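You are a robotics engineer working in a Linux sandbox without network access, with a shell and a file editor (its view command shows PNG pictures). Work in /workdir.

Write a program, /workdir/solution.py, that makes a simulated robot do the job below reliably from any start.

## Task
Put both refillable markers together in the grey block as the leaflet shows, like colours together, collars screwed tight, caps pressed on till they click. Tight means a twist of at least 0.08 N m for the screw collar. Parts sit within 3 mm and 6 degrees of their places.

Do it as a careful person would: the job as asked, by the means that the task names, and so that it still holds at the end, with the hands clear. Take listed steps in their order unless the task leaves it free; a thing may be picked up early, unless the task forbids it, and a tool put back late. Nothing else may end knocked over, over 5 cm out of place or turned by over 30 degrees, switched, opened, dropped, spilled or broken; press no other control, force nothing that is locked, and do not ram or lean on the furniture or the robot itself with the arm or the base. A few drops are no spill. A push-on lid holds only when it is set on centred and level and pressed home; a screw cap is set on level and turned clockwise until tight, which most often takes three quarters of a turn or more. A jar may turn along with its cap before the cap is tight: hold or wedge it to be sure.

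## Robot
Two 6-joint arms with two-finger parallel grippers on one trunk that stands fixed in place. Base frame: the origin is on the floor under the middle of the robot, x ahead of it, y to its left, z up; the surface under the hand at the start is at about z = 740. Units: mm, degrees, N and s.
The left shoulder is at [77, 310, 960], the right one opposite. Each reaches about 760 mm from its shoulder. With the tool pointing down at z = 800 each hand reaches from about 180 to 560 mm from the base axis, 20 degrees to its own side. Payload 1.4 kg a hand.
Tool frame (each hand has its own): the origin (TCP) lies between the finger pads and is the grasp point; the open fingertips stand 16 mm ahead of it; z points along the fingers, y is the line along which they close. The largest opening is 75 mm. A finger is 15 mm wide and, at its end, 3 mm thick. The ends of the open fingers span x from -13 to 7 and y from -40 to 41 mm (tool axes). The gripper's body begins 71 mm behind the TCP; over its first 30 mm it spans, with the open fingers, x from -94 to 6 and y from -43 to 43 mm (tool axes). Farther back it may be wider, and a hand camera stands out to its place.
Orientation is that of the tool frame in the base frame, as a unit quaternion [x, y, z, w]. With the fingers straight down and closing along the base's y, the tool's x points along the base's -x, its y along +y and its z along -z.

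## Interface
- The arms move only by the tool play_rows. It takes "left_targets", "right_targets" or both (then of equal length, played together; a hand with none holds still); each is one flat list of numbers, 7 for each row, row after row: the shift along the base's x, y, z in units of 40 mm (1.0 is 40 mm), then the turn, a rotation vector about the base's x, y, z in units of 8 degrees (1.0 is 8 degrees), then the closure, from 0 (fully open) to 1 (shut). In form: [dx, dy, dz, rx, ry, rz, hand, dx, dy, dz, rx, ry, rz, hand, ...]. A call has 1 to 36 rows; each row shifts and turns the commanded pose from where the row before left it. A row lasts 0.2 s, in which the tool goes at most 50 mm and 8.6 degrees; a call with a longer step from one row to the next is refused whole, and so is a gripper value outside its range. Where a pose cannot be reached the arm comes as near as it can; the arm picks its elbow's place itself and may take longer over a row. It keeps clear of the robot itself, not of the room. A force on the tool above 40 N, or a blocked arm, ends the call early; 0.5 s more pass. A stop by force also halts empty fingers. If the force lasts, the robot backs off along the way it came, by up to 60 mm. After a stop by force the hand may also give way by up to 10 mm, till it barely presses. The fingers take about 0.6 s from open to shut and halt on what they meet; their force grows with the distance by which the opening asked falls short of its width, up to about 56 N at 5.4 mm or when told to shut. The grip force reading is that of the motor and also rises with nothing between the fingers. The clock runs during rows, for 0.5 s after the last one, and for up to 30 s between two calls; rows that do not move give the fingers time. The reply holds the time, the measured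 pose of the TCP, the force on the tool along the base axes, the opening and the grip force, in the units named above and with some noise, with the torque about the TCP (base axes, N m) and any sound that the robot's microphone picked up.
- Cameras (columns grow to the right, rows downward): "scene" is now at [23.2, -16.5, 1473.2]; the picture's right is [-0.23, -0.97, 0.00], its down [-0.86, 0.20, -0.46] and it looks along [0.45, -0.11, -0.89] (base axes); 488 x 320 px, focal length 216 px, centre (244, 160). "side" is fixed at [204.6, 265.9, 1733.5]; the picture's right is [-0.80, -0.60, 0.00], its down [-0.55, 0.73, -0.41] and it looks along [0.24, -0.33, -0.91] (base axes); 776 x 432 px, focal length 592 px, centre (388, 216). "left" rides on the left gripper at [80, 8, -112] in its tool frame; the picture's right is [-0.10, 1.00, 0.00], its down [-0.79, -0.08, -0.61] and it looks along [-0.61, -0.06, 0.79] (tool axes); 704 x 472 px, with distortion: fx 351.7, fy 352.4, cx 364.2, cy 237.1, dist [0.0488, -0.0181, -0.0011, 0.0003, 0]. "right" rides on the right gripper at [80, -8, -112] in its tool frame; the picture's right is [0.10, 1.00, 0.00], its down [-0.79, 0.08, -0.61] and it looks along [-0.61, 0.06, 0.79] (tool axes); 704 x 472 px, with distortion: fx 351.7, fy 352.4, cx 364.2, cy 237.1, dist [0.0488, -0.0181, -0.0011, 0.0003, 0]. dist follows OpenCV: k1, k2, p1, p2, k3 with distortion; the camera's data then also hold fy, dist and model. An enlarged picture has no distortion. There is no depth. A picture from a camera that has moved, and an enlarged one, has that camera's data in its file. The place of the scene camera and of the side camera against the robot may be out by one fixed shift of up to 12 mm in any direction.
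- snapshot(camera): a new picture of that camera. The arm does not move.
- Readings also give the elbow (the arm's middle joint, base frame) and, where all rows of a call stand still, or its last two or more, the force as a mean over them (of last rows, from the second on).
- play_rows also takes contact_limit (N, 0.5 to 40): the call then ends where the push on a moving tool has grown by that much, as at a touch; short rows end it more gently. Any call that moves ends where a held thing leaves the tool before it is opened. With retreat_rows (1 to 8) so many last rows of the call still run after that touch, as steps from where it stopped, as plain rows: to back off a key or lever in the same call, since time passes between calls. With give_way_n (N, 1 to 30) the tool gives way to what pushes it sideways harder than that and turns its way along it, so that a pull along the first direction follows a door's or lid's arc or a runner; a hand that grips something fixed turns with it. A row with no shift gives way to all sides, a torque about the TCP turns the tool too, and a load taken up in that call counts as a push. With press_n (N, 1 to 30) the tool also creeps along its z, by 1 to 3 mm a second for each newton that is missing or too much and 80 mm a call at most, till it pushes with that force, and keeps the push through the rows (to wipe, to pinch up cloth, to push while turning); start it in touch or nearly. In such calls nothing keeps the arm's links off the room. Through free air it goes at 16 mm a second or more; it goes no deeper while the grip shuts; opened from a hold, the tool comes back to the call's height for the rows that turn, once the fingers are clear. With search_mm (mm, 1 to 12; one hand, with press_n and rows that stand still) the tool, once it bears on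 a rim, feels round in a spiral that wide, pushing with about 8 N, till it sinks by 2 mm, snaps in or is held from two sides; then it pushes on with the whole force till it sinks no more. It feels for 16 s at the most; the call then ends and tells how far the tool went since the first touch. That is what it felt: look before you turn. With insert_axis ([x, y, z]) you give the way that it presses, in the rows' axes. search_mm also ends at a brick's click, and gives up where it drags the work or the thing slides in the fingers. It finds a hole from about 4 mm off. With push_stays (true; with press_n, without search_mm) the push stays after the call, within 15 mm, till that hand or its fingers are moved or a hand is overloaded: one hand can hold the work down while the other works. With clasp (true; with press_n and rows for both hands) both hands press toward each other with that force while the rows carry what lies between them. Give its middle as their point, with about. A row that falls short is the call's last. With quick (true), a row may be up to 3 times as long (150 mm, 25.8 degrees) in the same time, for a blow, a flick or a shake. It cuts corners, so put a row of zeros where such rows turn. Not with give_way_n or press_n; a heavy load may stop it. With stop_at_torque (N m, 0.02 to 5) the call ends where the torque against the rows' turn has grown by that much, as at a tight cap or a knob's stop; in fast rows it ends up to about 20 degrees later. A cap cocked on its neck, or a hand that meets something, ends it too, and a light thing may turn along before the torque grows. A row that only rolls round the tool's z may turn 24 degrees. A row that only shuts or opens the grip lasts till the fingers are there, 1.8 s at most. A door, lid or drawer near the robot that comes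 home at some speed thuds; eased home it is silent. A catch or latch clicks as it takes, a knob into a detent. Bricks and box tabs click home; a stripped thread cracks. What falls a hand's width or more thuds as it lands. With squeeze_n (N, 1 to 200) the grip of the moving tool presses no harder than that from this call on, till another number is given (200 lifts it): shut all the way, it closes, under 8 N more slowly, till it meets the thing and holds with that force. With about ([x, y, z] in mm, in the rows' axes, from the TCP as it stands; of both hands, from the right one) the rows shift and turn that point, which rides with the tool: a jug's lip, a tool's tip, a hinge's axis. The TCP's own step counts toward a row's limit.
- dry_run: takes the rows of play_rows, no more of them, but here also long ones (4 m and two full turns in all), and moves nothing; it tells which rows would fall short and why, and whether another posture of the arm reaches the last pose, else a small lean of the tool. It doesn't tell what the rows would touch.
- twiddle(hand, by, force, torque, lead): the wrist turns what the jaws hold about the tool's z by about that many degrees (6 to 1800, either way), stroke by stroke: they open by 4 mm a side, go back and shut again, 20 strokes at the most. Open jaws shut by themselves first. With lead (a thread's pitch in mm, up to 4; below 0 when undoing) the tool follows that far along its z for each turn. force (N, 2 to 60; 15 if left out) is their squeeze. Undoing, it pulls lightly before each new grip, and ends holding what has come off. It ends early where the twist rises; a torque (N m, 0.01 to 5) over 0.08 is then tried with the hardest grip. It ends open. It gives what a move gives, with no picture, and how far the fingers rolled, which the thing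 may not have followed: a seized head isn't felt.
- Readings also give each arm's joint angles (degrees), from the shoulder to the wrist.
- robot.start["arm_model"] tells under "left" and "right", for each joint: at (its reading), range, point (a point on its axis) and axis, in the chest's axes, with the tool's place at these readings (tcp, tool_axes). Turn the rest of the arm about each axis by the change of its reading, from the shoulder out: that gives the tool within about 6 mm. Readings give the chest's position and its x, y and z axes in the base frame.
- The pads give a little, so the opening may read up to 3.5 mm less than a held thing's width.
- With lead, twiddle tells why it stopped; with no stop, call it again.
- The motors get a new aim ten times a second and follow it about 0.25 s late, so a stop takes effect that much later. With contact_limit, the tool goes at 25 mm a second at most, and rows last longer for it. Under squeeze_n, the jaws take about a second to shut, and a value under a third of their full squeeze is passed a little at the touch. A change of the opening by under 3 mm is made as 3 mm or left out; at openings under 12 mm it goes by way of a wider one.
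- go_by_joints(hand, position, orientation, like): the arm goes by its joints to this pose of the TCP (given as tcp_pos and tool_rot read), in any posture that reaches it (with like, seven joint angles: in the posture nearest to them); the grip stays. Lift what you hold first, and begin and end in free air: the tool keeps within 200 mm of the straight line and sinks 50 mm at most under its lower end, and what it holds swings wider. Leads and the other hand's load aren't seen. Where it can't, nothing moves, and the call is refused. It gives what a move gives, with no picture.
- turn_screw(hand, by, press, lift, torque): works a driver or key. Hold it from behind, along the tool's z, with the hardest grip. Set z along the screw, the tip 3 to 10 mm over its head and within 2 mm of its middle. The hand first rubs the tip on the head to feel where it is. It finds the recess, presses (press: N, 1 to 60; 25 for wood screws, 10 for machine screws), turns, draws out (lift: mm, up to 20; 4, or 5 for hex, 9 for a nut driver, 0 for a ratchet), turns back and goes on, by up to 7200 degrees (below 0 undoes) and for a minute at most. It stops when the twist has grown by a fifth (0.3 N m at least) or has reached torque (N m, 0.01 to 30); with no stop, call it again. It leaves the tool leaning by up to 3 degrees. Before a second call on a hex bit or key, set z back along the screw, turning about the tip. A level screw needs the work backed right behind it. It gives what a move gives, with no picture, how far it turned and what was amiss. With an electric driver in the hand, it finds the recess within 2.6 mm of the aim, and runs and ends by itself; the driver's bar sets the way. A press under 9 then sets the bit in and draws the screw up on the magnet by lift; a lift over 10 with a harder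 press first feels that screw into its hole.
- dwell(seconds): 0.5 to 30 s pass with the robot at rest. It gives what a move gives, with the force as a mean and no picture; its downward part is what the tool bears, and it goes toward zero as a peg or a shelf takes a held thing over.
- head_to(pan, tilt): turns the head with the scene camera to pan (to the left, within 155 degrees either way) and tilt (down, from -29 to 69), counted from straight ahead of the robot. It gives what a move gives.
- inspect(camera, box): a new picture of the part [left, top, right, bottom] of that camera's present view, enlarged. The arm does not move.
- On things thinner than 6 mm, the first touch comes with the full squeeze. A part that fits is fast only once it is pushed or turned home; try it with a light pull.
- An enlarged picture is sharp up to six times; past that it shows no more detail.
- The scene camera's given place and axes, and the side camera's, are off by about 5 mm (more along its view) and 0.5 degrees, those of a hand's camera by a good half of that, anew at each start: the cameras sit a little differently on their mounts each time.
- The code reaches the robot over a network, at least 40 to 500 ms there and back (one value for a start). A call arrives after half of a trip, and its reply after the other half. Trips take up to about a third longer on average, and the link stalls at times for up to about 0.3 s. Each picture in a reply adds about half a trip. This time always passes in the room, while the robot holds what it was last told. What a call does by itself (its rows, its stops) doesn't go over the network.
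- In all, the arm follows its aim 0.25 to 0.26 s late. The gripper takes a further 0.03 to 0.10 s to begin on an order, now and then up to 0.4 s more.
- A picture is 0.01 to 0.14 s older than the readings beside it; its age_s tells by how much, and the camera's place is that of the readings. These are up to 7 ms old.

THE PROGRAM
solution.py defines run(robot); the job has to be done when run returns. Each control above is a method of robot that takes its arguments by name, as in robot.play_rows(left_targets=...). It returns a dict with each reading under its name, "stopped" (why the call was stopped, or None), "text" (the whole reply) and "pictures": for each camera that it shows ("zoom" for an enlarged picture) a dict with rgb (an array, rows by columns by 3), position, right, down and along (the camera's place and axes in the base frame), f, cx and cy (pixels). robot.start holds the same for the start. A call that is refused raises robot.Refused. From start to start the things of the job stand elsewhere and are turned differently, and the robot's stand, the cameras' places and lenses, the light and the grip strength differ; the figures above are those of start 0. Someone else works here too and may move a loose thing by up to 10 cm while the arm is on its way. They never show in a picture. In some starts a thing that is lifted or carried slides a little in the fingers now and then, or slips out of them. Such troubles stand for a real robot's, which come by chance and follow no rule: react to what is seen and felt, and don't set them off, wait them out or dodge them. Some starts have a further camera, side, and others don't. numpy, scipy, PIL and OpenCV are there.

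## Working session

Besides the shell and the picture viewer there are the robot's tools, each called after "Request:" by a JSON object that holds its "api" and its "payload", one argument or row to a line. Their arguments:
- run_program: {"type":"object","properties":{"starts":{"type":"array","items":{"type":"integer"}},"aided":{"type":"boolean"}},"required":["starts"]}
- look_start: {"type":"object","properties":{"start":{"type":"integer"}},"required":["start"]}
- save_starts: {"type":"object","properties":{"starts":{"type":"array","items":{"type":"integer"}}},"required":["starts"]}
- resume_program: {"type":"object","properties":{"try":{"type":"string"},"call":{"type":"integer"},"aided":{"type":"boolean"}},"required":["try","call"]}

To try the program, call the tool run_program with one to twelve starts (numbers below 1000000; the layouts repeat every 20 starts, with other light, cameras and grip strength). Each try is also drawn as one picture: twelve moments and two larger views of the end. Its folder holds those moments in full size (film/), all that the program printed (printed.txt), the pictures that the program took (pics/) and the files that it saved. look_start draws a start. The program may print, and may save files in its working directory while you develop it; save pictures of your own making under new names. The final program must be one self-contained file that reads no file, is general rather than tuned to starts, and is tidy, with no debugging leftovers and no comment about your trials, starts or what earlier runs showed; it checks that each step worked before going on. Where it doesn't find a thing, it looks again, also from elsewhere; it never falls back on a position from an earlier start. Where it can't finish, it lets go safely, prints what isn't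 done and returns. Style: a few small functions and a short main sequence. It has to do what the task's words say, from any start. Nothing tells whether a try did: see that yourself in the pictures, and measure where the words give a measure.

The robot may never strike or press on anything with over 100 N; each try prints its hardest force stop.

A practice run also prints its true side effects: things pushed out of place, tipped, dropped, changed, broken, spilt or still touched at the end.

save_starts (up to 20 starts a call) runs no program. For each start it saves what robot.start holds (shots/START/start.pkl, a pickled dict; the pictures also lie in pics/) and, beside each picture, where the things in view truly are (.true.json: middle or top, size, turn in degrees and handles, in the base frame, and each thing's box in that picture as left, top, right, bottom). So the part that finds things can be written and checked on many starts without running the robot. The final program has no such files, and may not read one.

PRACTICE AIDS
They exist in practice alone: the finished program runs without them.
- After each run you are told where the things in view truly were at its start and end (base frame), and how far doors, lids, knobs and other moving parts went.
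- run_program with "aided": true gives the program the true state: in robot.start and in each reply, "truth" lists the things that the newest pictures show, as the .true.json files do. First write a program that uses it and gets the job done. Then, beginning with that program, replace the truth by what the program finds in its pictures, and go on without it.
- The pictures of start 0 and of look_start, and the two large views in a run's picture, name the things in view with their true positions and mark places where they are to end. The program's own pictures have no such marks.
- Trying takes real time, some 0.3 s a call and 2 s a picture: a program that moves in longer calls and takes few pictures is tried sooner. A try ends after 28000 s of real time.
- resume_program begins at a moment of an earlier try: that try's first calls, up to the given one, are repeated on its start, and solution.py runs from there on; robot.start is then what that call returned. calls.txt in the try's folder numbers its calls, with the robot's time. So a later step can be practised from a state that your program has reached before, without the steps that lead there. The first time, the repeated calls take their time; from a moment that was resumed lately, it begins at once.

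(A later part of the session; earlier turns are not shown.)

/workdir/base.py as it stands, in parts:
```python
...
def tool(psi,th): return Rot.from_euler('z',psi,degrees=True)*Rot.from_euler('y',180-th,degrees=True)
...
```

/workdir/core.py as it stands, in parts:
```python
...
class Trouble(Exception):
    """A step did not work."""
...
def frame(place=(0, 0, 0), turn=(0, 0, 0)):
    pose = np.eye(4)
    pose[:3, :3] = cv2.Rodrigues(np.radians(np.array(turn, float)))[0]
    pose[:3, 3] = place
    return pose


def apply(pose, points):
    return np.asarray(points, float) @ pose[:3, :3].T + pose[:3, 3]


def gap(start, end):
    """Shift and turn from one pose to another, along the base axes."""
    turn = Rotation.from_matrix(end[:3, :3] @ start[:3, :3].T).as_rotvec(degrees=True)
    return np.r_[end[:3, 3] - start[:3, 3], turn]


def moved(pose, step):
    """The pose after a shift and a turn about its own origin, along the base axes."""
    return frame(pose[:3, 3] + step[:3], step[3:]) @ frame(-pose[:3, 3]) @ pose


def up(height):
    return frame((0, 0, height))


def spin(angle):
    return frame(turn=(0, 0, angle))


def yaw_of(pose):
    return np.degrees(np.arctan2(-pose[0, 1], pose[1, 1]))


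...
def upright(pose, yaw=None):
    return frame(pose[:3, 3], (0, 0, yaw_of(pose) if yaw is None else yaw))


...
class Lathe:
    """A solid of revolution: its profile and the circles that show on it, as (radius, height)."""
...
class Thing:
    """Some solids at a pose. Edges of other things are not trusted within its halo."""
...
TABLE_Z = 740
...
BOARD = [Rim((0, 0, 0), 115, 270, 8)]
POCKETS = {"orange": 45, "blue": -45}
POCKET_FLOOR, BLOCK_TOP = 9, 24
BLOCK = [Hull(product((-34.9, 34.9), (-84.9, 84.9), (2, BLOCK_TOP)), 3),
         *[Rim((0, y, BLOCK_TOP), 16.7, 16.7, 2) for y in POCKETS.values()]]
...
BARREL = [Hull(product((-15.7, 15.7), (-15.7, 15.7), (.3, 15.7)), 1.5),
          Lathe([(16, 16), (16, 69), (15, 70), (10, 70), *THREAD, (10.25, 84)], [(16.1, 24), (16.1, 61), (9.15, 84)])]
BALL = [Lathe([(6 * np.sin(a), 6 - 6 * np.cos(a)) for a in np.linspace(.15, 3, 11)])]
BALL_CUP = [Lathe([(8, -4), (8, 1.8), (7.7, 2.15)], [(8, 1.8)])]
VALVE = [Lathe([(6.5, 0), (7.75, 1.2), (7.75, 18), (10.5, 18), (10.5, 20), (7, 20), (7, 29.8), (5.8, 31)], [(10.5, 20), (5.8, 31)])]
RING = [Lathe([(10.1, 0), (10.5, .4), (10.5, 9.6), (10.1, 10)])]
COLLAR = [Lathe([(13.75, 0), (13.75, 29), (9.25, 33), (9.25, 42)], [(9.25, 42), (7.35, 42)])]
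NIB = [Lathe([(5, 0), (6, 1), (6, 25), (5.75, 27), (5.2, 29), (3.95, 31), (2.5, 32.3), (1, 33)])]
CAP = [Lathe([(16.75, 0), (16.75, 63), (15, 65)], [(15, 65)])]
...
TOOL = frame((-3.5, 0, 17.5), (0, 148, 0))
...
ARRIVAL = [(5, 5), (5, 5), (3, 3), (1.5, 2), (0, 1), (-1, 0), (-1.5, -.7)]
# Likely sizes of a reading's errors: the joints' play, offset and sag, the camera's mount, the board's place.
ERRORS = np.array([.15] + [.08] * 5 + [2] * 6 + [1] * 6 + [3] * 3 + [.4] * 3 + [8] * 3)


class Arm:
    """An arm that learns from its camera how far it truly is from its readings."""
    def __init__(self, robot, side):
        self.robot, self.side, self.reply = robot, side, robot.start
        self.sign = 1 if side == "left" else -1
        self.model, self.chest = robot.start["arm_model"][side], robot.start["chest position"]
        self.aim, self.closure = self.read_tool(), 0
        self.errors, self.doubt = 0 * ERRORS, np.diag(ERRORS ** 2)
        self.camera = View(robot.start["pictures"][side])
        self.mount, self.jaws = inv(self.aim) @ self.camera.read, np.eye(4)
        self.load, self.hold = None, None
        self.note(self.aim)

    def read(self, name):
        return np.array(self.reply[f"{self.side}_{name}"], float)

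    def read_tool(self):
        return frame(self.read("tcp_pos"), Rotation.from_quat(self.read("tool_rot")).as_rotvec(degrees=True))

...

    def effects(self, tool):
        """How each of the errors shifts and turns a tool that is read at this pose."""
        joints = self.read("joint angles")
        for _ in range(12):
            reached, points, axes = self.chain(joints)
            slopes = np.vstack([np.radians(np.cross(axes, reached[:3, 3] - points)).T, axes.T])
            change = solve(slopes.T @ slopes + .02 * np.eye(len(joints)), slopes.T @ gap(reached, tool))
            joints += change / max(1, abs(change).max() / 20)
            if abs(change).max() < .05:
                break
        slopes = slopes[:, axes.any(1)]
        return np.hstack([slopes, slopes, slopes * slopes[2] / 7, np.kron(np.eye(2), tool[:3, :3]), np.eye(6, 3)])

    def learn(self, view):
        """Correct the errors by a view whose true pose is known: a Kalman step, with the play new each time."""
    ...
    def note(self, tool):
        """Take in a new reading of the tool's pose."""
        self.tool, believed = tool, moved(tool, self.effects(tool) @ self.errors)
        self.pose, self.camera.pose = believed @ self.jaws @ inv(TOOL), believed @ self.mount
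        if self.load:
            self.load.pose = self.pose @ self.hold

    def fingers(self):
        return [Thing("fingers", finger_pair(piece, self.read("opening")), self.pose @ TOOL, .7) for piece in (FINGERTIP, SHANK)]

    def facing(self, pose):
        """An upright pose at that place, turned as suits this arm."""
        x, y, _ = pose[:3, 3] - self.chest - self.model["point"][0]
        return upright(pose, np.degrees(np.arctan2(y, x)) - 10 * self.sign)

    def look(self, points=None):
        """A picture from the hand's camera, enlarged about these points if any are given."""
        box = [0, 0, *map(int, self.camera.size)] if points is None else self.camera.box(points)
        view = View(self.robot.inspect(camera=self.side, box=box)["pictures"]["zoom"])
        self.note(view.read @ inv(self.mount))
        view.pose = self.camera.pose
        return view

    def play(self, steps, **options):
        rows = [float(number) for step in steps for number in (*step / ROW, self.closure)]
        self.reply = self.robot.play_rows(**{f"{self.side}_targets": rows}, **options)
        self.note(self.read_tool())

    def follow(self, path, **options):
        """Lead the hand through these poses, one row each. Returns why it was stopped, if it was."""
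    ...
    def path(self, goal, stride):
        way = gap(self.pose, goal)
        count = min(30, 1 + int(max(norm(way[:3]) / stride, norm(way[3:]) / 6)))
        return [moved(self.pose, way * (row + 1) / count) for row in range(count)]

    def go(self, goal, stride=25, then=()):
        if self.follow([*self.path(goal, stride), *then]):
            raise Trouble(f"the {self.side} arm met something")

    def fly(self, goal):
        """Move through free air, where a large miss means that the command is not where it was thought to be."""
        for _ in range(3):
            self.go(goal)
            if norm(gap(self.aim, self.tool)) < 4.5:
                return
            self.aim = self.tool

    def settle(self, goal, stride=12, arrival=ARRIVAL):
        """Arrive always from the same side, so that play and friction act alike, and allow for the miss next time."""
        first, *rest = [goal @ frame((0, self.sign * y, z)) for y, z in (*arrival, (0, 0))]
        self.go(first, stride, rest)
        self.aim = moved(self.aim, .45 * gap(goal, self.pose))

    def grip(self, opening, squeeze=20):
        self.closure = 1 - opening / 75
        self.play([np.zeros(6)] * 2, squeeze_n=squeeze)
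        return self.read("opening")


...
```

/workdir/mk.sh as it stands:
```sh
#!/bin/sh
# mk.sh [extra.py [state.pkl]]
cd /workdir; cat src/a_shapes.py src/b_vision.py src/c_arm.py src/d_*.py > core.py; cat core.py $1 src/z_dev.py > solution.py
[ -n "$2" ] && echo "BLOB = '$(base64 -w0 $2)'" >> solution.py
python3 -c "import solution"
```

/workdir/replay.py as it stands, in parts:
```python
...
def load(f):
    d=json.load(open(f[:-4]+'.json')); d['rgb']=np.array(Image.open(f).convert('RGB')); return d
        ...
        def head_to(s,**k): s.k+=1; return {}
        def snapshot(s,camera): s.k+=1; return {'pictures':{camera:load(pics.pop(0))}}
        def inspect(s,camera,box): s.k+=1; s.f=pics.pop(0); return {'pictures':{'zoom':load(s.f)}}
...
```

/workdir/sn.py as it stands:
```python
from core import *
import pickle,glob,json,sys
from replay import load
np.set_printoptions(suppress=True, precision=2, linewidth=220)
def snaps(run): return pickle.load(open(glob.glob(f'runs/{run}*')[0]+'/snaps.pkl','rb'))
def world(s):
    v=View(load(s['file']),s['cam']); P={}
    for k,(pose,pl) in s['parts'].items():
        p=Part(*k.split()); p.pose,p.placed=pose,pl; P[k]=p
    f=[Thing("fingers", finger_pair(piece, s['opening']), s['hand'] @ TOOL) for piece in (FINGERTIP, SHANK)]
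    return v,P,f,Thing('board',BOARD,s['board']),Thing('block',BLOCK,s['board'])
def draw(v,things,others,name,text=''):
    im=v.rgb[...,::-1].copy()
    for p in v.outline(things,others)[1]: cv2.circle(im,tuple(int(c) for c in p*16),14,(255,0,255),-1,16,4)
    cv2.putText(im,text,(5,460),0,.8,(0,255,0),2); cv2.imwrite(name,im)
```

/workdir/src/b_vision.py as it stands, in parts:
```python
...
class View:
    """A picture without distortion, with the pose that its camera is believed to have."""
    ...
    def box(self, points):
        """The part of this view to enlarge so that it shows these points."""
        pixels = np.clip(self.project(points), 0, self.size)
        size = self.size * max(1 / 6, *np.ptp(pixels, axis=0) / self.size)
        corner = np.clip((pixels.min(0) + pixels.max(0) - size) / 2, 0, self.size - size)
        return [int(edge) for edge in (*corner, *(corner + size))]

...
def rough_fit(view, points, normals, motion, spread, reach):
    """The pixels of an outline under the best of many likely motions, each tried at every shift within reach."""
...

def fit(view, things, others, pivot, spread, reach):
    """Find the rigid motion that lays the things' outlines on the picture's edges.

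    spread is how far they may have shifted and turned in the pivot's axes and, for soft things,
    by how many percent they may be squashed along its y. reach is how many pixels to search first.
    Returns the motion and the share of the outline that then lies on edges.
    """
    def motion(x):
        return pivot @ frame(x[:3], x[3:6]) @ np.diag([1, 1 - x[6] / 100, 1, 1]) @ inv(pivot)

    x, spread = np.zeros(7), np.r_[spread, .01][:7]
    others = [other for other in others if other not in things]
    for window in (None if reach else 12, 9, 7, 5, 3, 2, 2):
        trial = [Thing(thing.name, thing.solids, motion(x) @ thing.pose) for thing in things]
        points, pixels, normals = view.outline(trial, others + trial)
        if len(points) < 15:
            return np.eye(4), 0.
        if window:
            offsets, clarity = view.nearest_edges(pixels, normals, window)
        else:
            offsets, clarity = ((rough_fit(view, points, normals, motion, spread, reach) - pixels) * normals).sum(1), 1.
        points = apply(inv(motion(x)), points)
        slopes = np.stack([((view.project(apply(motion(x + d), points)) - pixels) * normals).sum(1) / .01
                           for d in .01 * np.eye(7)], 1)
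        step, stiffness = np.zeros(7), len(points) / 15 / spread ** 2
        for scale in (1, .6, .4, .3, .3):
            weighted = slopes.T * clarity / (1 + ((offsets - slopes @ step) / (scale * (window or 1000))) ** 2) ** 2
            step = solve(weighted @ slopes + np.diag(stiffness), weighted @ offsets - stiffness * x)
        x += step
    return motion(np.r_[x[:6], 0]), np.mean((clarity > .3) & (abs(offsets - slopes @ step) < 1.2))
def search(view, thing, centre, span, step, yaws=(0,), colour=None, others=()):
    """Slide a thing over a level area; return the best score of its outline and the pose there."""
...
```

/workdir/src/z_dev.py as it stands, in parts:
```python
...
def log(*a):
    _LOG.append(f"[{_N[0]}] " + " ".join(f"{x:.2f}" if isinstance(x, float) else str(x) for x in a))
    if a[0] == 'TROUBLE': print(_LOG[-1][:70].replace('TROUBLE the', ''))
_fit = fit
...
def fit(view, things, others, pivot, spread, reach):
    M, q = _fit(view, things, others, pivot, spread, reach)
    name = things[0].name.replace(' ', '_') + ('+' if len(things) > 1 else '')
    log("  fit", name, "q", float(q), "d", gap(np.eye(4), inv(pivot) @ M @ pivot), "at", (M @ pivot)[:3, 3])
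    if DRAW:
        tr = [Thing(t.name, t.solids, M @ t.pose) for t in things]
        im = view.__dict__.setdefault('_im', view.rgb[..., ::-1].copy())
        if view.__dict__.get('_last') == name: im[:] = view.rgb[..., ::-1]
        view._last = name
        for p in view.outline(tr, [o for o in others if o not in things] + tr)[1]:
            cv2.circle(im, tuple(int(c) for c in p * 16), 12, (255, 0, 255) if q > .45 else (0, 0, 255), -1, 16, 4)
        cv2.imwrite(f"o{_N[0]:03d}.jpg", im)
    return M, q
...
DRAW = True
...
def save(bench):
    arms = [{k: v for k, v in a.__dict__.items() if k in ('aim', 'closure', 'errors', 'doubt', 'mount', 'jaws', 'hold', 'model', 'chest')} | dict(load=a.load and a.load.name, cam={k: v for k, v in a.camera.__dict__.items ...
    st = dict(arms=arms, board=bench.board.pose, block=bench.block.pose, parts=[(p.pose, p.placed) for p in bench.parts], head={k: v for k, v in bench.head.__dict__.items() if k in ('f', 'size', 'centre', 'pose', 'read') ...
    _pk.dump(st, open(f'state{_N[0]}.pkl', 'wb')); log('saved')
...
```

```bash
cd /workdir && cp src/d_task.py src/old_task2.txt && python3 - <<'EOF'
import re
p='src/c_arm.py'; s=open(p).read()
s=s.replace('''# Likely sizes of a reading's errors: the joints' play, offset and sag, the camera's mount, the board's place.
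ERRORS = np.array([.15] + [.08] * 5 + [2] * 6 + [1] * 6 + [3] * 3 + [.4] * 3 + [8] * 3)
''','''# Likely sizes of a reading's errors: the joints' play, offset, sag and coupling, the camera's mount, the board's place.
ERRORS = np.array([.15] + [.08] * 5 + [2] * 6 + [1] * 6 + [.02] * 36 + [3] * 3 + [.4] * 3 + [10] * 3)
''')
s=s.replace('''        self.aim, self.closure = self.read_tool(), 0
''','''        self.usual = np.array([20. * self.sign, 35, 0, 85, 30, 90, -10 * self.sign])
        self.aim, self.closure, self.heard = self.read_tool(), 0, ""
''')
s=s.replace('''    def effects(self, tool):
        """How each of the errors shifts and turns a tool that is read at this pose."""
        joints = self.read("joint angles")
        for _ in range(12):''','''    def posture(self, tool, joints):
        """The joint angles, starting from these, that bring the tool to a pose, and how each joint moves it there."""
        for _ in range(15):''')
s=s.replace('''            joints += change / max(1, abs(change).max() / 20)
            if abs(change).max() < .05:
                break
        slopes = slopes[:, axes.any(1)]
        return np.hstack([slopes, slopes, slopes * slopes[2] / 7, np.kron(np.eye(2), tool[:3, :3]), np.eye(6, 3)])
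''','''            joints = joints + change / max(1, abs(change).max() / 20)
            if abs(change).max() < .05:
                break
        return joints, slopes

    def effects(self, tool):
        """How each of the errors shifts and turns a tool that is read at this pose."""
        joints, slopes = self.posture(tool, self.read("joint angles"))
        bends, slopes = (joints - self.usual)[slopes.any(0)], slopes[:, slopes.any(0)]
        return np.hstack([slopes, slopes, slopes * slopes[2] / 7, np.kron(bends, slopes), np.kron(np.eye(2), tool[:3, :3]), np.eye(6, 3)])
''')
s=s.replace('''        self.note(self.read_tool())

    def follow''','''        self.heard += self.reply.get("heard") or ""
        self.note(self.read_tool())

    def follow''')
open(p,'w').write(s)

p='src/b_vision.py'; s=open(p).read()
s=s.replace('''    x, spread = np.zeros(7), np.r_[spread, .01][:7]
''','''    x, spread = np.r_[np.zeros(6), squash], np.r_[spread, squash + .01]
''')
s=s.replace('def fit(view, things, others, pivot, spread, reach):','def fit(view, things, others, pivot, spread, reach, squash=0):')
s=s.replace('''    spread is how far they may have shifted and turned in the pivot's axes and, for soft things,
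    by how many percent they may be squashed along its y. reach is how many pixels to search first.
''','''    spread is how far they may have shifted and turned in the pivot's axes, reach how many pixels
    to search first, and squash by about how many percent they are flattened along the pivot's y.
''')
s=s.replace('''            offsets, clarity = ((rough_fit(view, points, normals, motion, spread, reach) - pixels) * normals).sum(1), 1.
''','''            offsets, clarity = ((rough_fit(view, points, normals, motion, spread, reach) - pixels) * normals).sum(1), 1.
''')
open(p,'w').write(s)

p='src/z_dev.py'; s=open(p).read()
s=s.replace('def fit(view, things, others, pivot, spread, reach):\n    M, q = _fit(view, things, others, pivot, spread, reach)','def fit(view, things, others, pivot, spread, reach, squash=0):\n    M, q = _fit(view, things, others, pivot, spread, reach, squash)')
s=s.replace('log("  fit", name,','log("  far" if reach else "  fit", name,')
s=s.replace("('aim', 'closure',","('aim', 'closure', 'usual', 'heard',")
s=s.replace("    if DRAW:\n","    keep = view.__dict__.get('_last') == name and reach and view._near is not None and q < view._near + .1\n    view._near = None if reach else q\n    if DRAW and not keep:\n")
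s=s.replace("if q > .45 else","if q > .55 else")
open(p,'w').write(s)
EOF
cat > src/d_task.py <<'EOF'


# ---------------------------------------------------------------- finding things

# For each kind of part, in the leaflet's order: its colour at some height, what it stands in, its size,
# the height and force at which it is held, by how many percent that flattens it, and the heights in the
# marker at which its foot enters and comes to rest.
Kind = namedtuple("Kind", "solids colour stand width height hold squeeze squash mouth seat")
RACK = [Lathe([(13, 0), (13, 10)])]
KINDS = {
    "barrel": Kind(BARREL, ("own", 75), None, 32, 84, 45, 20, 0, BLOCK_TOP - POCKET_FLOOR, 0),
    "ball": Kind(BALL, None, BALL_CUP, 12, 12, 3.3, 10, 0, 86, 82),
    "valve": Kind(VALVE, ("green", 25), RACK, 14, 31, 22.6, 15, 0, 84, 66),
    "ring": Kind(RING, ("dark", 12), None, 21, 10, 1.8, 3, 10, 97, 86),
    "collar": Kind(COLLAR, ("own", 15), None, 27.5, 42, 10, 15, 0, 97, 79),
    "nib": Kind(NIB, ("pale", 24), RACK, 12, 33, 18, 5, 10, 112, 97),
    "cap": Kind(CAP, ("own", 32), None, 33.5, 65, 25, 20, 0, 130, 72),
}
SHOULDER = 70
GOOD = .55


class Part(Thing):
    def __init__(self, colour, noun):
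        self.colour, self.noun, self.kind, self.placed = colour, noun, KINDS[noun], False
        self.twist = 8 if noun == "barrel" else .01
        super().__init__(f"{colour} {noun}", self.kind.solids)

    def surround(self, margin):
        return around(self.pose, self.kind.width / 2 + margin + 3, -margin, self.kind.height + margin)


def around(pose, radius, low, high):
    return apply(pose, [(radius * np.cos(a), radius * np.sin(a), z) for a in np.arange(8) * np.pi / 4 for z in (low, high)])


def refine(view, things, others, pivot, spread, squash=0):
    """Move the things to where the view shows them: close by, unless they match clearly better within the full spread."""
    motion, match = fit(view, things, others, pivot, np.divide(spread, 5), 0, squash)
    if match < .85:
        reach = 2 + int(2.5 * max(spread[:3]) * view.f / norm(pivot[:3, 3] - view.pose[:3, 3]))
        farther = fit(view, things, others, pivot, spread, reach, squash)
        if farther[1] > match + .1:
            motion, match = farther
    if match > GOOD:
        for thing in things:
            thing.pose = motion @ thing.pose
    return match


class Bench:
    """Where everything is."""

    def __init__(self, robot):
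        self.robot = robot
        self.arms = [Arm(robot, side) for side in ("left", "right")]
        self.board, self.block = Thing("board", BOARD), Thing("block", BLOCK)
        self.parts = [Part(colour, noun) for noun in KINDS for colour in POCKETS]

    def things(self):
        return [thing for thing in (self.block, *self.parts) if thing.pose is not None]

    def marker(self, colour):
        return [part for part in self.parts if part.placed and part.colour == colour]

    def head_view(self, wide, points):
        return View(self.robot.inspect(camera="scene", box=wide.box(points))["pictures"]["zoom"], wide.pose)

    def find_board(self):
        self.robot.head_to(pan=0, tilt=55)
        self.head = wide = View(self.robot.snapshot(camera="scene")["pictures"]["scene"])
        _, self.board.pose = search(wide, self.board, frame((480, 0, TABLE_Z + 10)), (200, 240), 8, np.arange(-90, 90, 2))
        self.block.pose = self.board.pose
        view = self.head_view(wide, around(self.board.pose, 300, 0, 0))
        for _ in range(2):
            match = refine(view, [self.board, self.block], [], self.board.pose, [10, 10, 20, 2, 2, 3])
        if match < .7:
            raise Trouble("no board")
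        wide.pose = upright(self.board.pose) @ inv(self.board.pose) @ wide.pose
        self.board.pose = self.block.pose = upright(self.board.pose)

    def find_parts(self, colour):
        centre = self.board.pose @ frame((0, np.sign(POCKETS[colour]) * 170, 0))
        view = self.head_view(self.head, around(centre, 140, 0, 80))
        others = [self.block] + [part for part in self.parts if part.placed]
        for noun in ("cap", "collar", "barrel", "valve", "ring", "nib", "ball"):
            part = next(part for part in self.parts if part.name == f"{colour} {noun}")
            if not part.placed:
                probe = part.kind.colour and (part.kind.colour[0].replace("own", colour), part.kind.colour[1])
                shape = Thing(noun, BALL + BALL_CUP) if noun == "ball" else part
                score, pose = search(view, shape, centre @ up(4 * (noun == "ball")), (130, 170), 1.5, colour=probe, others=others)
                log("survey", part.name, float(score), pose[:3, 3])
                if part.pose is None or norm(gap(part.pose, pose)[:3]) > 7:
                    if part.pose is not None: log("TROUBLE", "moved", part.name, gap(part.pose, pose)[:3])
                    part.pose = pose
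                others.append(part)

    def sight(self, arm):
        """Let the arm learn where it is from how its camera sees block and board."""
        view, effects = arm.look(), arm.effects(arm.tool)
        doubt = np.sqrt(np.diag(effects @ arm.doubt @ effects.T)[3:].max())
        scene = [Thing(thing.name, thing.solids, thing.pose, 2.5) for thing in (self.board, *self.things()) if thing is not arm.load]
        for turn in (max(doubt, 1.5), .8, .4):
            motion, match = fit(view, scene[:2], scene + arm.fingers() + [arm.load] * bool(arm.load), view.pose, [4 * turn] * 3 + [turn] * 3, 22 * turn)
            for thing in scene:
                thing.pose = motion @ thing.pose
        log("sight", float(match), gap(arm.pose, self.board.pose @ inv(scene[0].pose) @ arm.pose))
        if match > .7:
            view.pose = self.board.pose @ inv(scene[0].pose) @ view.pose
            arm.learn(view)
        return match > .7

    def measure(self, arm, view, things, pivot, spread, squash=0):
        stands = [Thing("stand", part.kind.stand, part.pose, .7) for part in things
                  if part.kind.stand and not part.placed and part is not arm.load]
        things = things + [stand for stand in stands if stand.solids is BALL_CUP]
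        return refine(view, things, self.things() + stands + arm.fingers(), pivot, spread, squash) > GOOD


# ---------------------------------------------------------------- handling

def travel(bench, arm, goal):
    """Rise over everything on the board and go to above the goal."""
    level = max(part.pose[2, 3] + part.kind.height for part in bench.parts if part is not arm.load)
    level += 15 + (arm.pose[2, 3] - arm.load.pose[2, 3] if arm.load else 0)
    for pose in (arm.pose, goal):
        arm.fly(up(max(0, level - pose[2, 3])) @ pose)


def rest(arm):
    return frame((330, 330 * arm.sign, TABLE_Z + 200))


def find_fingers(arm):
    """Measure where the fingers are against the hand's camera, over one background after another."""
    best = GOOD
    for place in ((280, 200, 110), (340, 130, 110), (330, 300, 150)):
        arm.fly(frame(np.multiply(place, (1, arm.sign, 1)) + (0, 0, TABLE_Z), (0, 30, 0)))
        view = arm.look(apply(arm.pose @ TOOL, list(product((-25, 15), (-52, 52), (-10, 22)))))
        tips, shanks = arm.fingers()
        for _ in range(3):
            match = refine(view, [tips], [shanks], tips.pose, [4, 4, 4, .3, .3, .3])
            shanks.pose = tips.pose
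        if match > best:
            best, arm.jaws = match, arm.jaws @ inv(arm.pose @ TOOL) @ tips.pose
            arm.note(arm.tool)
        if best > .8:
            return


def calibrate(bench, arm):
    find_fingers(arm)
    arm.closure, seen = .8, 0
    for x, y, z, lean in ((-65, 80, 135, 17), (-40, 90, 110, 0), (-130, 90, 110, 0), (-130, 90, 40, 0)):
        arm.fly(arm.facing(bench.block.pose @ frame((x, y * arm.sign, z))) @ frame(turn=(0, lean, 0)))
        seen += bench.sight(arm)
    if seen < 2:
        raise Trouble("no sight")
    travel(bench, arm, rest(arm))


def see_held(bench, arm, view):
    part = arm.load
    spread = [1, 1, 1 if part.noun == "ring" else 4, 2, 6, .01] if part.kind.squash else [4, 1, 4, 2, 8, part.twist]
    seen = part.noun == "ball" or bench.measure(arm, view, [part], arm.pose @ up(4), spread, part.kind.squash) or part.noun == "ring"
    if arm.read("opening") < part.kind.width / 2 or not seen:
        raise Trouble(f"the {part.name} is not in the fingers")
    arm.hold = inv(arm.pose) @ part.pose
    log('hold', gap(np.eye(4), arm.hold @ up(part.kind.hold)))


def reach_for(bench, arm, part):
    """Bring the open fingers round a part, steering by the hand's camera."""
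    kind, grasp = part.kind, inv(part.pose) @ arm.facing(part.pose) @ up(part.kind.hold)
    arm.closure = 1 - (kind.width + 16) / 75
    travel(bench, arm, part.pose @ grasp)
    bench.sight(arm)
    arm.settle(up(kind.height - kind.hold + 14) @ part.pose @ grasp, 20)
    for attempt in range(7):
        if part.placed:
            see_joint(bench, arm, part)
        elif not bench.measure(arm, arm.look(part.surround(6 if attempt else 14)), [part], part.pose, [5, 5, 4, .1, .1, part.twist]):
            raise Trouble(f"the {part.name} is not where it was")
        miss = (inv(arm.pose) @ part.pose @ grasp)[:3, 3]
        log("pick", part.name, miss)
        if all(abs(miss) < np.array([1, .8, .6]) * ((2 if kind.width > 25 else .8) + .2 * attempt)):
            return
        arm.settle(part.pose @ grasp)
    raise Trouble(f"the fingers do not get to the {part.name}")


def pick(bench, arm, part):
    reach_for(bench, arm, part)
    if not .7 < arm.grip(0, part.kind.squeeze) / part.kind.width < 1.08:
        raise Trouble(f"the {part.name} was not caught properly")
    arm.load, arm.hold = part, inv(arm.pose) @ part.pose
    arm.hold[1, 3] = 0
    arm.go(up(15) @ arm.pose, 4)
    see_held(bench, arm, arm.look(part.surround(12)))


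def seat_of(bench, part):
    """The foot of the marker that the part belongs to."""
    marker = [other for other in bench.marker(part.colour) if other is not part]
    return marker[0].pose if marker else bench.block.pose @ frame((0, POCKETS[part.colour], POCKET_FLOOR))


def hand_for(bench, arm, place):
    """The pose of the hand that holds its load upright, with its foot at that place in the marker."""
    axis = seat_of(bench, arm.load) @ frame(place)
    turn = (yaw_of(arm.facing(axis)) - yaw_of(axis @ inv(arm.hold)) + 180) % 360 - 180
    return axis @ spin(90 * round(turn / 90) if arm.load.noun == "barrel" else turn) @ inv(arm.hold)


def see_joint(bench, arm, part):
    """Measure a part and its marker in one picture. Returns the place of the part's foot in the marker."""
    below = [other for other in bench.marker(part.colour) if other is not part]
    if not below:
        bench.sight(arm)
    seat = seat_of(bench, part)
    mouth = seat @ up(min(84, part.kind.mouth))
    view = arm.look(np.vstack([around(mouth, 26, -45, 0), part.surround(8)]))
    if part is arm.load:
        see_held(bench, arm, view)
    if below and not bench.measure(arm, view, below, mouth, [3, 3, 3, .3, .3, .01]):
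        raise Trouble(f"the {part.colour} marker is not where it was")
    if part.placed:
        part.pose = seat_of(bench, part) @ up(gap(seat, part.pose)[2])
        spread = [4, 4, .3, 1, 1, part.twist] if part.noun in ("barrel", "ring") else [1.5, 1.5, 4, 3, 3, .01]
        if not bench.measure(arm, view, [part], part.pose @ up(part.kind.height / 2), spread):
            raise Trouble(f"the {part.name} is not in its seat")
    log("joint", part.name, gap(np.eye(4), inv(seat_of(bench, part)) @ part.pose))
    return (inv(seat_of(bench, part)) @ part.pose)[:3, 3]


def line_up(bench, arm, part, place):
    travel(bench, arm, hand_for(bench, arm, place + (0, 0, 10)))
    bench.sight(arm)
    for attempt in range(10):
        see_joint(bench, arm, part)
        goal = hand_for(bench, arm, place)
        miss = gap(part.pose, goal @ arm.hold)
        log("line", part.name, miss)
        if norm(miss[:2]) < (1.7 if part.noun in ("ball", "cap") else .45) + .1 * attempt and abs(miss[2:]).max() < 2.5:
            return
        arm.settle(goal @ up(2 * (attempt == 0)))
    raise Trouble(f"the {part.name} could not be lined up")


def insert(bench, arm, part):
    """Lower a held part into its marker by stages. Where it catches, lift it and try a little farther or nearer."""
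    kind, marker = part.kind, bench.marker(part.colour)
    offset = (inv(marker[0].pose) @ marker[-1].pose)[:2, 3] if part.noun == "collar" else np.zeros(2)
    for nudge in (0, 1, -1):
        aside, slack = offset + nudge * arm.pose[:2, 0], 3
        line_up(bench, arm, part, np.r_[aside, kind.mouth + 2.5])
        for height in (*np.arange(kind.mouth - 4.5, kind.seat + 2, -10), kind.seat, kind.seat, kind.seat):
            arm.settle(hand_for(bench, arm, (*aside, height - .5)), 2, arrival=())
            reached = see_joint(bench, arm, part)[2]
            if reached < kind.seat + 2:
                return
            if reached > height + slack:
                break
            aside, slack = (0, 0), 7
        log("TROUBLE", f"the {part.name} caught", float(reached))
    raise Trouble(f"the {part.name} does not go in")


def press(bench, arm, cap):
    arm.settle(arm.facing(cap.pose) @ up(cap.kind.hold))
    arm.grip(0, 35)
    home = aim = arm.pose
    for depth in range(4, 50, 4):
        if "snap" in arm.heard or "click" in arm.heard or arm.follow([aim @ frame((-.6 * depth, 0, -depth), (0, .2 * depth, 0))] * 2):
            break
        log("press", depth, gap(np.eye(4), inv(home) @ arm.pose), arm.read("wrist_force"), arm.heard)
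        aim = moved(aim, gap(arm.pose, home) * (.6, .6, 0, .6, .6, 0))
    arm.follow([home @ up(-2)])
    arm.grip(cap.kind.width + 12)
    if "snap" not in arm.heard and "click" not in arm.heard or see_joint(bench, arm, cap)[2] > SHOULDER + 2:
        raise Trouble(f"the {cap.name} has not clicked home")


def release(bench, arm):
    part, arm.load = arm.load, None
    arm.grip(part.kind.width + 12)
    part.pose, part.placed = seat_of(bench, part) @ up(16 if part.noun == "ball" else part.kind.seat), True


def screw(bench, arm, collar):
    stops = 0
    for _ in range(30):
        centre = arm.facing(collar.pose @ up(10)) @ spin(10 * arm.sign)
        arm.go(centre @ spin(38), 6)
        arm.grip(0, 15)
        stopped = arm.follow([centre @ frame((0, 0, -1.5 - 3 * a / 360), (0, 0, 38 - a)) for a in np.linspace(0, 76, 14)], stop_at_torque=.2)
        log('stroke', stopped, yaw_of(arm.pose), arm.read('moment'), arm.read('wrist_force'), gap(centre, arm.pose))
        stops = stops + 1 if stopped and "torque" in stopped else 0
        arm.grip(41)
        if see_joint(bench, arm, collar)[2] < SHOULDER + .7 and stops >= 2:
            collar.pose = seat_of(bench, collar) @ up(SHOULDER)
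            return
    raise Trouble(f"the {collar.name} does not get tight")


def install(bench, arm, part):
    arm.heard = ""
    for attempt in range(4):
        try:
            if part.placed:
                reach_for(bench, arm, part)
            else:
                if not arm.load:
                    bench.find_parts(part.colour)
                    pick(bench, arm, part)
                insert(bench, arm, part)
                release(bench, arm)
            if part.noun != "ball" and see_joint(bench, arm, part)[2] > part.kind.seat + 2.5:
                raise Trouble(f"the {part.name} sits too high")
            part.pose = upright(part.pose)
            if part.noun == "collar":
                screw(bench, arm, part)
            if part.noun == "cap":
                press(bench, arm, part)
            return True
        except Trouble as trouble:
            log("TROUBLE", trouble)
            save(bench)
            arm.look()
            if not arm.load or arm.read("opening") < part.kind.width / 2 or "left the tool" in (arm.reply["stopped"] or ""):
                arm.load = None
                arm.grip(part.kind.width + 16)
        finally:
            if not arm.load:
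                travel(bench, arm, rest(arm))
                save(bench)


def run(robot):
    bench = Bench(robot)
    for arm in bench.arms:
        arm.fly(rest(arm))
    bench.find_board()
    for colour in POCKETS:
        bench.find_parts(colour)
    for arm in bench.arms:
        calibrate(bench, arm)
    failed = set()
    for part in bench.parts:
        arm = bench.arms[POCKETS[part.colour] < 0]
        if part.colour not in failed and not install(bench, arm, part):
            print("failed:", part.name)
            failed.add(part.colour)
            travel(bench, arm, rest(arm))
EOF
./mk.sh && cat > t24.py <<'EOF'
# offline: find_board, find_fingers and first sights on the recorded pictures
from sn import *
import core, os
core.log=lambda *a:None
class R: pass
for run in ['020_start10%d'%i for i in range(4)]+['021_start1%02d'%i for i in range(4,14)]:
    d='runs/'+run; pics=[f for f in sorted(glob.glob(d+'/pics/*.png'),key=lambda f:int(os.path.basename(f).split('_')[0])) if '/000_' not in f]
    r=R(); r.start=pickle.load(open(f'shots/{run[-3:]}/start.pkl','rb')); r.head_to=lambda **k:0
    r.snapshot=lambda camera:{'pictures':{camera:load(pics.pop(0))}}; r.inspect=lambda **k:{'pictures':{'zoom':load(pics.pop(0))}}
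    Q=[]; ref=refine
    def r2(*a): Q.append(round(float(ref(*a)),2)); return Q[-1]
    core.refine=r2
    b=Bench(r); b.find_board(); out=[run[-3:],Q[:],gap(frame((540,0,750)),b.board.pose)[[0,1,2,5]]]
    if os.path.exists(d+'/snaps.pkl'):
        S=snaps(run)
        for s in S:
            if s['by']!='find_fingers': continue
            v,P,(tips,sh),_,_=world(s); sh.halo=.7; p0=tips.pose@inv(s['jaws']); q=[]
            for _ in range(3): q.append(round(float(ref(v,[tips],[sh],tips.pose,[4,4,4,.3,.3,.3])),2)); sh.pose=tips.pose
            old=[t for t in S if t['side']==s['side']][-1]['jaws']
            out+=[s['side'][0],q,((inv(p0)@tips.pose)[:3,3]-old[:3,3]).round(1)]
    print(*out)
EOF
python3 t24.py
```

```text
100 [0.98, 0.98] [ 8.35  0.64 14.65  0.05]
101 [0.98, 0.98] [ 5.01 -2.87 12.26 -0.16]
102 [0.98, 0.98] [-1.69  2.97 10.75 -0.07]
103 [0.9, 0.91] [ 3.58 -0.3   1.62 -0.02]
104 [0.98, 0.98] [ 3.4  -2.47 14.07  0.47] l [0.82, 0.89, 0.89] [ 0. -0. -0.] r [0.84, 0.88, 0.88] [-0. -0.  0.]
105 [0.94, 0.94] [ 4.08  1.23 11.79 -0.39] l [0.86, 0.89, 0.89] [-0. -0. -0.] r [0.81, 0.87, 0.87] [-0.  0.  0.]
106 [0.98, 0.98] [-0.52  1.76 12.29  0.45] l [0.85, 0.87, 0.87] [ 0. -0. -0.] r [0.9, 0.89, 0.89] [-0. -0.  0.]
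107 [0.9, 0.92] [-4.6   6.87  1.33 -0.12] l [0.88, 0.89, 0.89] [ 0. -0.  0.] r [0.89, 0.91, 0.91] [-0. -0.  0.]
108 [0.98, 0.98] [-3.46 -1.17  4.26 -0.35] l [0.86, 0.88, 0.88] [ 0. -0.  0.] r [0.8, 0.86, 0.86] [-0.  -0.   0.1]
109 [0.97, 0.97] [-1.62 10.6  11.82  0.27] l [0.84, 0.88, 0.87] [ 0. -0.  0.] r [0.85, 0.89, 0.89] [-0. -0.  0.]
110 [0.87, 0.92] [-11.59  -1.38   3.1   -0.17] l [0.85, 0.89, 0.89] [ 0. -0. -0.] r [0.86, 0.89, 0.88] [-0.   0.  -0.2]
111 [0.98, 0.98] [4.07 4.49 7.88 0.34] l [0.84, 0.89, 0.89] [-0. -0. -0.] r [0.84, 0.87, 0.87] [ 0.  0. -0.]
112 [0.89, 0.92] [12.42  0.69  4.35 -0.01] l [0.87, 0.88, 0.88] [-0.  0.  0.] r [0.82, 0.85, 0.85] [-0.  0.  0.]
113 [0.96, 0.98] [12.63 13.44  4.61  0.13] l [0.85, 0.9, 0.9] [-0.  0.  0.] r [0.81, 0.88, 0.88] [ 0.  0. -0.]
```

Request:
{"api": "run_program", "payload": {
  "starts": [106,109,110,113],
  "aided": true
}}

```text
start 106: the program ran to its end; ended at 1389 s after 747 calls; force stops 0; side effects: none; picture: runs/023_start106/film.png
truly, at the start (base frame, mm): marker barrel middle [610.0, 135.0, 792.0], turned -90.0 degrees; mixing ball middle [470.0, 230.0, 760.0], turned -90.0 degrees; paint valve middle [470.0, 130.0, 765.0], turned -90.0 degrees; foam ring middle [535.0, 205.0, 755.0], turned -90.0 degrees; felt nib middle [470.0, 180.0, 767.0], turned -90.0 degrees; marker barrel middle [610.0, -135.0, 792.0], turned -90.0 degrees; mixing ball middle [470.0, -230.0, 760.0], turned -90.0 degrees; paint valve middle [470.0, -130.0, 765.0], turned -90.0 degrees; foam ring middle [535.0, -205.0, 755.0], turned -90.0 degrees; felt nib middle [470.0, -180.0, 767.0], turned -90.0 degrees; screw collar middle [537.0, 135.0, 771.0], turned -90.0 degrees; marker cap middle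 [610.0, 210.0, 782.0], turned -90.0 degrees; screw collar middle [537.0, -135.0, 771.0], turned -90.0 degrees; marker cap middle [610.0, -210.0, 782.0], turned -90.0 degrees
truly, at the end (base frame, mm): marker barrel middle [541.0, 45.0, 801.0], turned -90.0 degrees; mixing ball middle [542.0, 44.0, 781.0], turned -80.0 degrees; paint valve middle [541.0, 44.0, 840.0], turned -94.0 degrees; foam ring middle [540.0, 44.0, 850.0], turned -107.0 degrees; felt nib middle [541.0, 45.0, 873.0], turned -103.0 degrees; marker barrel middle [541.0, -45.0, 801.0], turned -90.0 degrees; mixing ball middle [539.0, -45.0, 781.0], turned -62.0 degrees; paint valve middle [541.0, -44.0, 840.0], turned -97.0 degrees; foam ring middle [541.0, -45.0, 850.0], turned -82.0 degrees; felt nib middle [541.0, -44.0, 873.0], turned -71.0 degrees; screw collar middle [541.0, 45.0, 850.0], turned -98.0 degrees; marker cap middle [541.0, 45.0, 862.0], turned -109.0 degrees; screw collar middle [541.0, -45.0, 850.0], turned -81.0 degrees; marker cap middle [541.0, -45.0, 862.0], turned -70.0 degrees; filling block middle [540.0, 0.0, 762.0], turned -90.0 degrees; marker ware board middle [540.0, 0.0, 749.0], turned -90.0 degrees
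[43]  left arm met something
[48] TROUBLE moved orange barrel [ -0.38  -2.97 -97.45]
[73]  orange barrel caught 15.08
[87]  orange barrel caught 14.42
[466]  blue collar caught 95.71
[485]  blue collar caught 93.18

start 109: the program ran to its end; ended at 834 s after 591 calls; force stops 0; side effects: none; picture: runs/023_start109/film.png
truly, at the start (base frame, mm): marker barrel middle [610.0, 135.0, 792.0], turned -90.0 degrees; mixing ball middle [470.0, 230.0, 760.0], turned -90.0 degrees; paint valve middle [470.0, 130.0, 765.0], turned -90.0 degrees; foam ring middle [535.0, 205.0, 755.0], turned -90.0 degrees; felt nib middle [470.0, 180.0, 767.0], turned -90.0 degrees; marker barrel middle [610.0, -135.0, 792.0], turned -90.0 degrees; mixing ball middle [470.0, -230.0, 760.0], turned -90.0 degrees; paint valve middle [470.0, -130.0, 765.0], turned -90.0 degrees; foam ring middle [535.0, -205.0, 755.0], turned -90.0 degrees; felt nib middle [470.0, -180.0, 767.0], turned -90.0 degrees; screw collar middle [537.0, 135.0, 771.0], turned -90.0 degrees; marker cap middle [610.0, 210.0, 782.0], turned -90.0 degrees; screw collar middle [537.0, -135.0, 771.0], turned -90.0 degrees; marker cap middle [610.0, -210.0, 782.0], turned -90.0 degrees
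truly, at the end (base frame, mm): marker barrel middle [540.0, 45.0, 801.0], turned -90.0 degrees; mixing ball middle [540.0, 44.0, 781.0], turned -104.0 degrees; paint valve middle [540.0, 45.0, 840.0], turned -86.0 degrees; foam ring middle [540.0, 45.0, 850.0], turned -96.0 degrees; felt nib middle [470.0, 180.0, 767.0], turned -90.0 degrees; marker barrel middle [540.0, -45.0, 801.0], turned -89.0 degrees; mixing ball middle [538.0, -46.0, 781.0], turned -64.0 degrees; paint valve middle [539.0, -45.0, 840.0], turned -92.0 degrees; foam ring middle [539.0, -46.0, 850.0], turned -81.0 degrees; felt nib middle [540.0, -45.0, 873.0], turned -85.0 degrees; screw collar middle [540.0, 45.0, 856.0], turned -53.0 degrees; marker cap middle [610.0, 210.0, 782.0], turned -90.0 degrees; screw collar middle [540.0, -45.0, 850.0], turned -82.0 degrees; marker cap middle [540.0, -45.0, 862.0], turned -69.0 degrees; filling block middle [540.0, 0.0, 762.0], turned -90.0 degrees; marker ware board middle [540.0, 0.0, 749.0], turned -90.0 degrees
[39]  orange barrel is not where it was
[109]  blue barrel caught 13.78
[124]  blue barrel caught 14.30
[345]  orange marker is not where it was
[364]  orange marker is not where it was
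[383]  orange marker is not where it was
[402]  orange marker is not where it was
failed: orange collar

start 110: the program ran to its end; ended at 1321 s after 686 calls; force stops 0; side effects: none; picture: runs/023_start110/film.png
truly, at the start (base frame, mm): marker barrel middle [610.0, 135.0, 792.0], turned -90.0 degrees; mixing ball middle [470.0, 230.0, 760.0], turned -90.0 degrees; paint valve middle [470.0, 130.0, 765.0], turned -90.0 degrees; foam ring middle [535.0, 205.0, 755.0], turned -90.0 degrees; felt nib middle [470.0, 180.0, 767.0], turned -90.0 degrees; marker barrel middle [610.0, -135.0, 792.0], turned -90.0 degrees; mixing ball middle [470.0, -230.0, 760.0], turned -90.0 degrees; paint valve middle [470.0, -130.0, 765.0], turned -90.0 degrees; foam ring middle [535.0, -205.0, 755.0], turned -90.0 degrees; felt nib middle [470.0, -180.0, 767.0], turned -90.0 degrees; screw collar middle [537.0, 135.0, 771.0], turned -90.0 degrees; marker cap middle [610.0, 210.0, 782.0], turned -90.0 degrees; screw collar middle [537.0, -135.0, 771.0], turned -90.0 degrees; marker cap middle [610.0, -210.0, 782.0], turned -90.0 degrees
truly, at the end (base frame, mm): marker barrel middle [541.0, 45.0, 801.0], turned -90.0 degrees; mixing ball middle [542.0, 44.0, 781.0], turned -100.0 degrees; paint valve middle [541.0, 45.0, 840.0], turned -100.0 degrees; foam ring middle [540.0, 44.0, 850.0], turned -112.0 degrees; felt nib middle [541.0, 45.0, 873.0], turned -106.0 degrees; marker barrel middle [541.0, -45.0, 801.0], turned -90.0 degrees; paint valve middle [541.0, -46.0, 840.0], turned -86.0 degrees; foam ring middle [541.0, -46.0, 850.0], turned -73.0 degrees; felt nib middle [541.0, -45.0, 873.0], turned -72.0 degrees; screw collar middle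 [541.0, 45.0, 850.0], turned -99.0 degrees; marker cap middle [541.0, 45.0, 862.0], turned -110.0 degrees; screw collar middle [541.0, -45.0, 850.0], turned -81.0 degrees; marker cap middle [541.0, -45.0, 862.0], turned -67.0 degrees; filling block middle [540.0, 0.0, 762.0], turned -90.0 degrees; marker ware board middle [540.0, 0.0, 749.0], turned -90.0 degrees

start 113: the program ran to its end; ended at 22 s after 17 calls; force stops 0; side effects: none; picture: runs/023_start113/film.png
truly, at the start (base frame, mm): marker barrel middle [610.0, 135.0, 792.0], turned -90.0 degrees; mixing ball middle [470.0, 230.0, 760.0], turned -90.0 degrees; paint valve middle [470.0, 130.0, 765.0], turned -90.0 degrees; foam ring middle [535.0, 205.0, 755.0], turned -90.0 degrees; felt nib middle [470.0, 180.0, 767.0], turned -90.0 degrees; marker barrel middle [610.0, -135.0, 792.0], turned -90.0 degrees; mixing ball middle [470.0, -230.0, 760.0], turned -90.0 degrees; paint valve middle [470.0, -130.0, 765.0], turned -90.0 degrees; foam ring middle [535.0, -205.0, 755.0], turned -90.0 degrees; felt nib middle [470.0, -180.0, 767.0], turned -90.0 degrees; screw collar middle [537.0, 135.0, 771.0], turned -90.0 degrees; marker cap middle [610.0, 210.0, 782.0], turned -90.0 degrees; screw collar middle [537.0, -135.0, 771.0], turned -90.0 degrees; marker cap middle [610.0, -210.0, 782.0], turned -90.0 degrees
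truly, at the end (base frame, mm): marker barrel middle [610.0, 135.0, 792.0], turned -90.0 degrees; mixing ball middle [470.0, 230.0, 760.0], turned -90.0 degrees; paint valve middle [470.0, 130.0, 765.0], turned -90.0 degrees; foam ring middle [535.0, 205.0, 755.0], turned -90.0 degrees; felt nib middle [470.0, 180.0, 767.0], turned -90.0 degrees; marker barrel middle [610.0, -135.0, 792.0], turned -90.0 degrees; mixing ball middle [470.0, -230.0, 760.0], turned -90.0 degrees; paint valve middle [470.0, -130.0, 765.0], turned -90.0 degrees; foam ring middle [535.0, -205.0, 755.0], turned -90.0 degrees; felt nib middle [470.0, -180.0, 767.0], turned -90.0 degrees; screw collar middle [537.0, 135.0, 771.0], turned -90.0 degrees; marker cap middle [610.0, 210.0, 782.0], turned -90.0 degrees; screw collar middle [537.0, -135.0, 771.0], turned -90.0 degrees; marker cap middle [610.0, -210.0, 782.0], turned -90.0 degrees; filling block middle [540.0, 0.0, 762.0], turned -90.0 degrees; marker ware board middle [540.0, 0.0, 749.0], turned -90.0 degrees
Traceback (most recent call last):
  File "solution.py", line 879, in run
    try: _run(_Robot(robot))
         ~~~~^^^^^^^^^^^^^^^
  File "solution.py", line 828, in run
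    calibrate(bench, arm)
    ~~~~~~~~~^^^^^^^^^^^^
  File "solution.py", line 639, in calibrate
    raise Trouble("no sight")
<run_path>.Trouble: no sight
```

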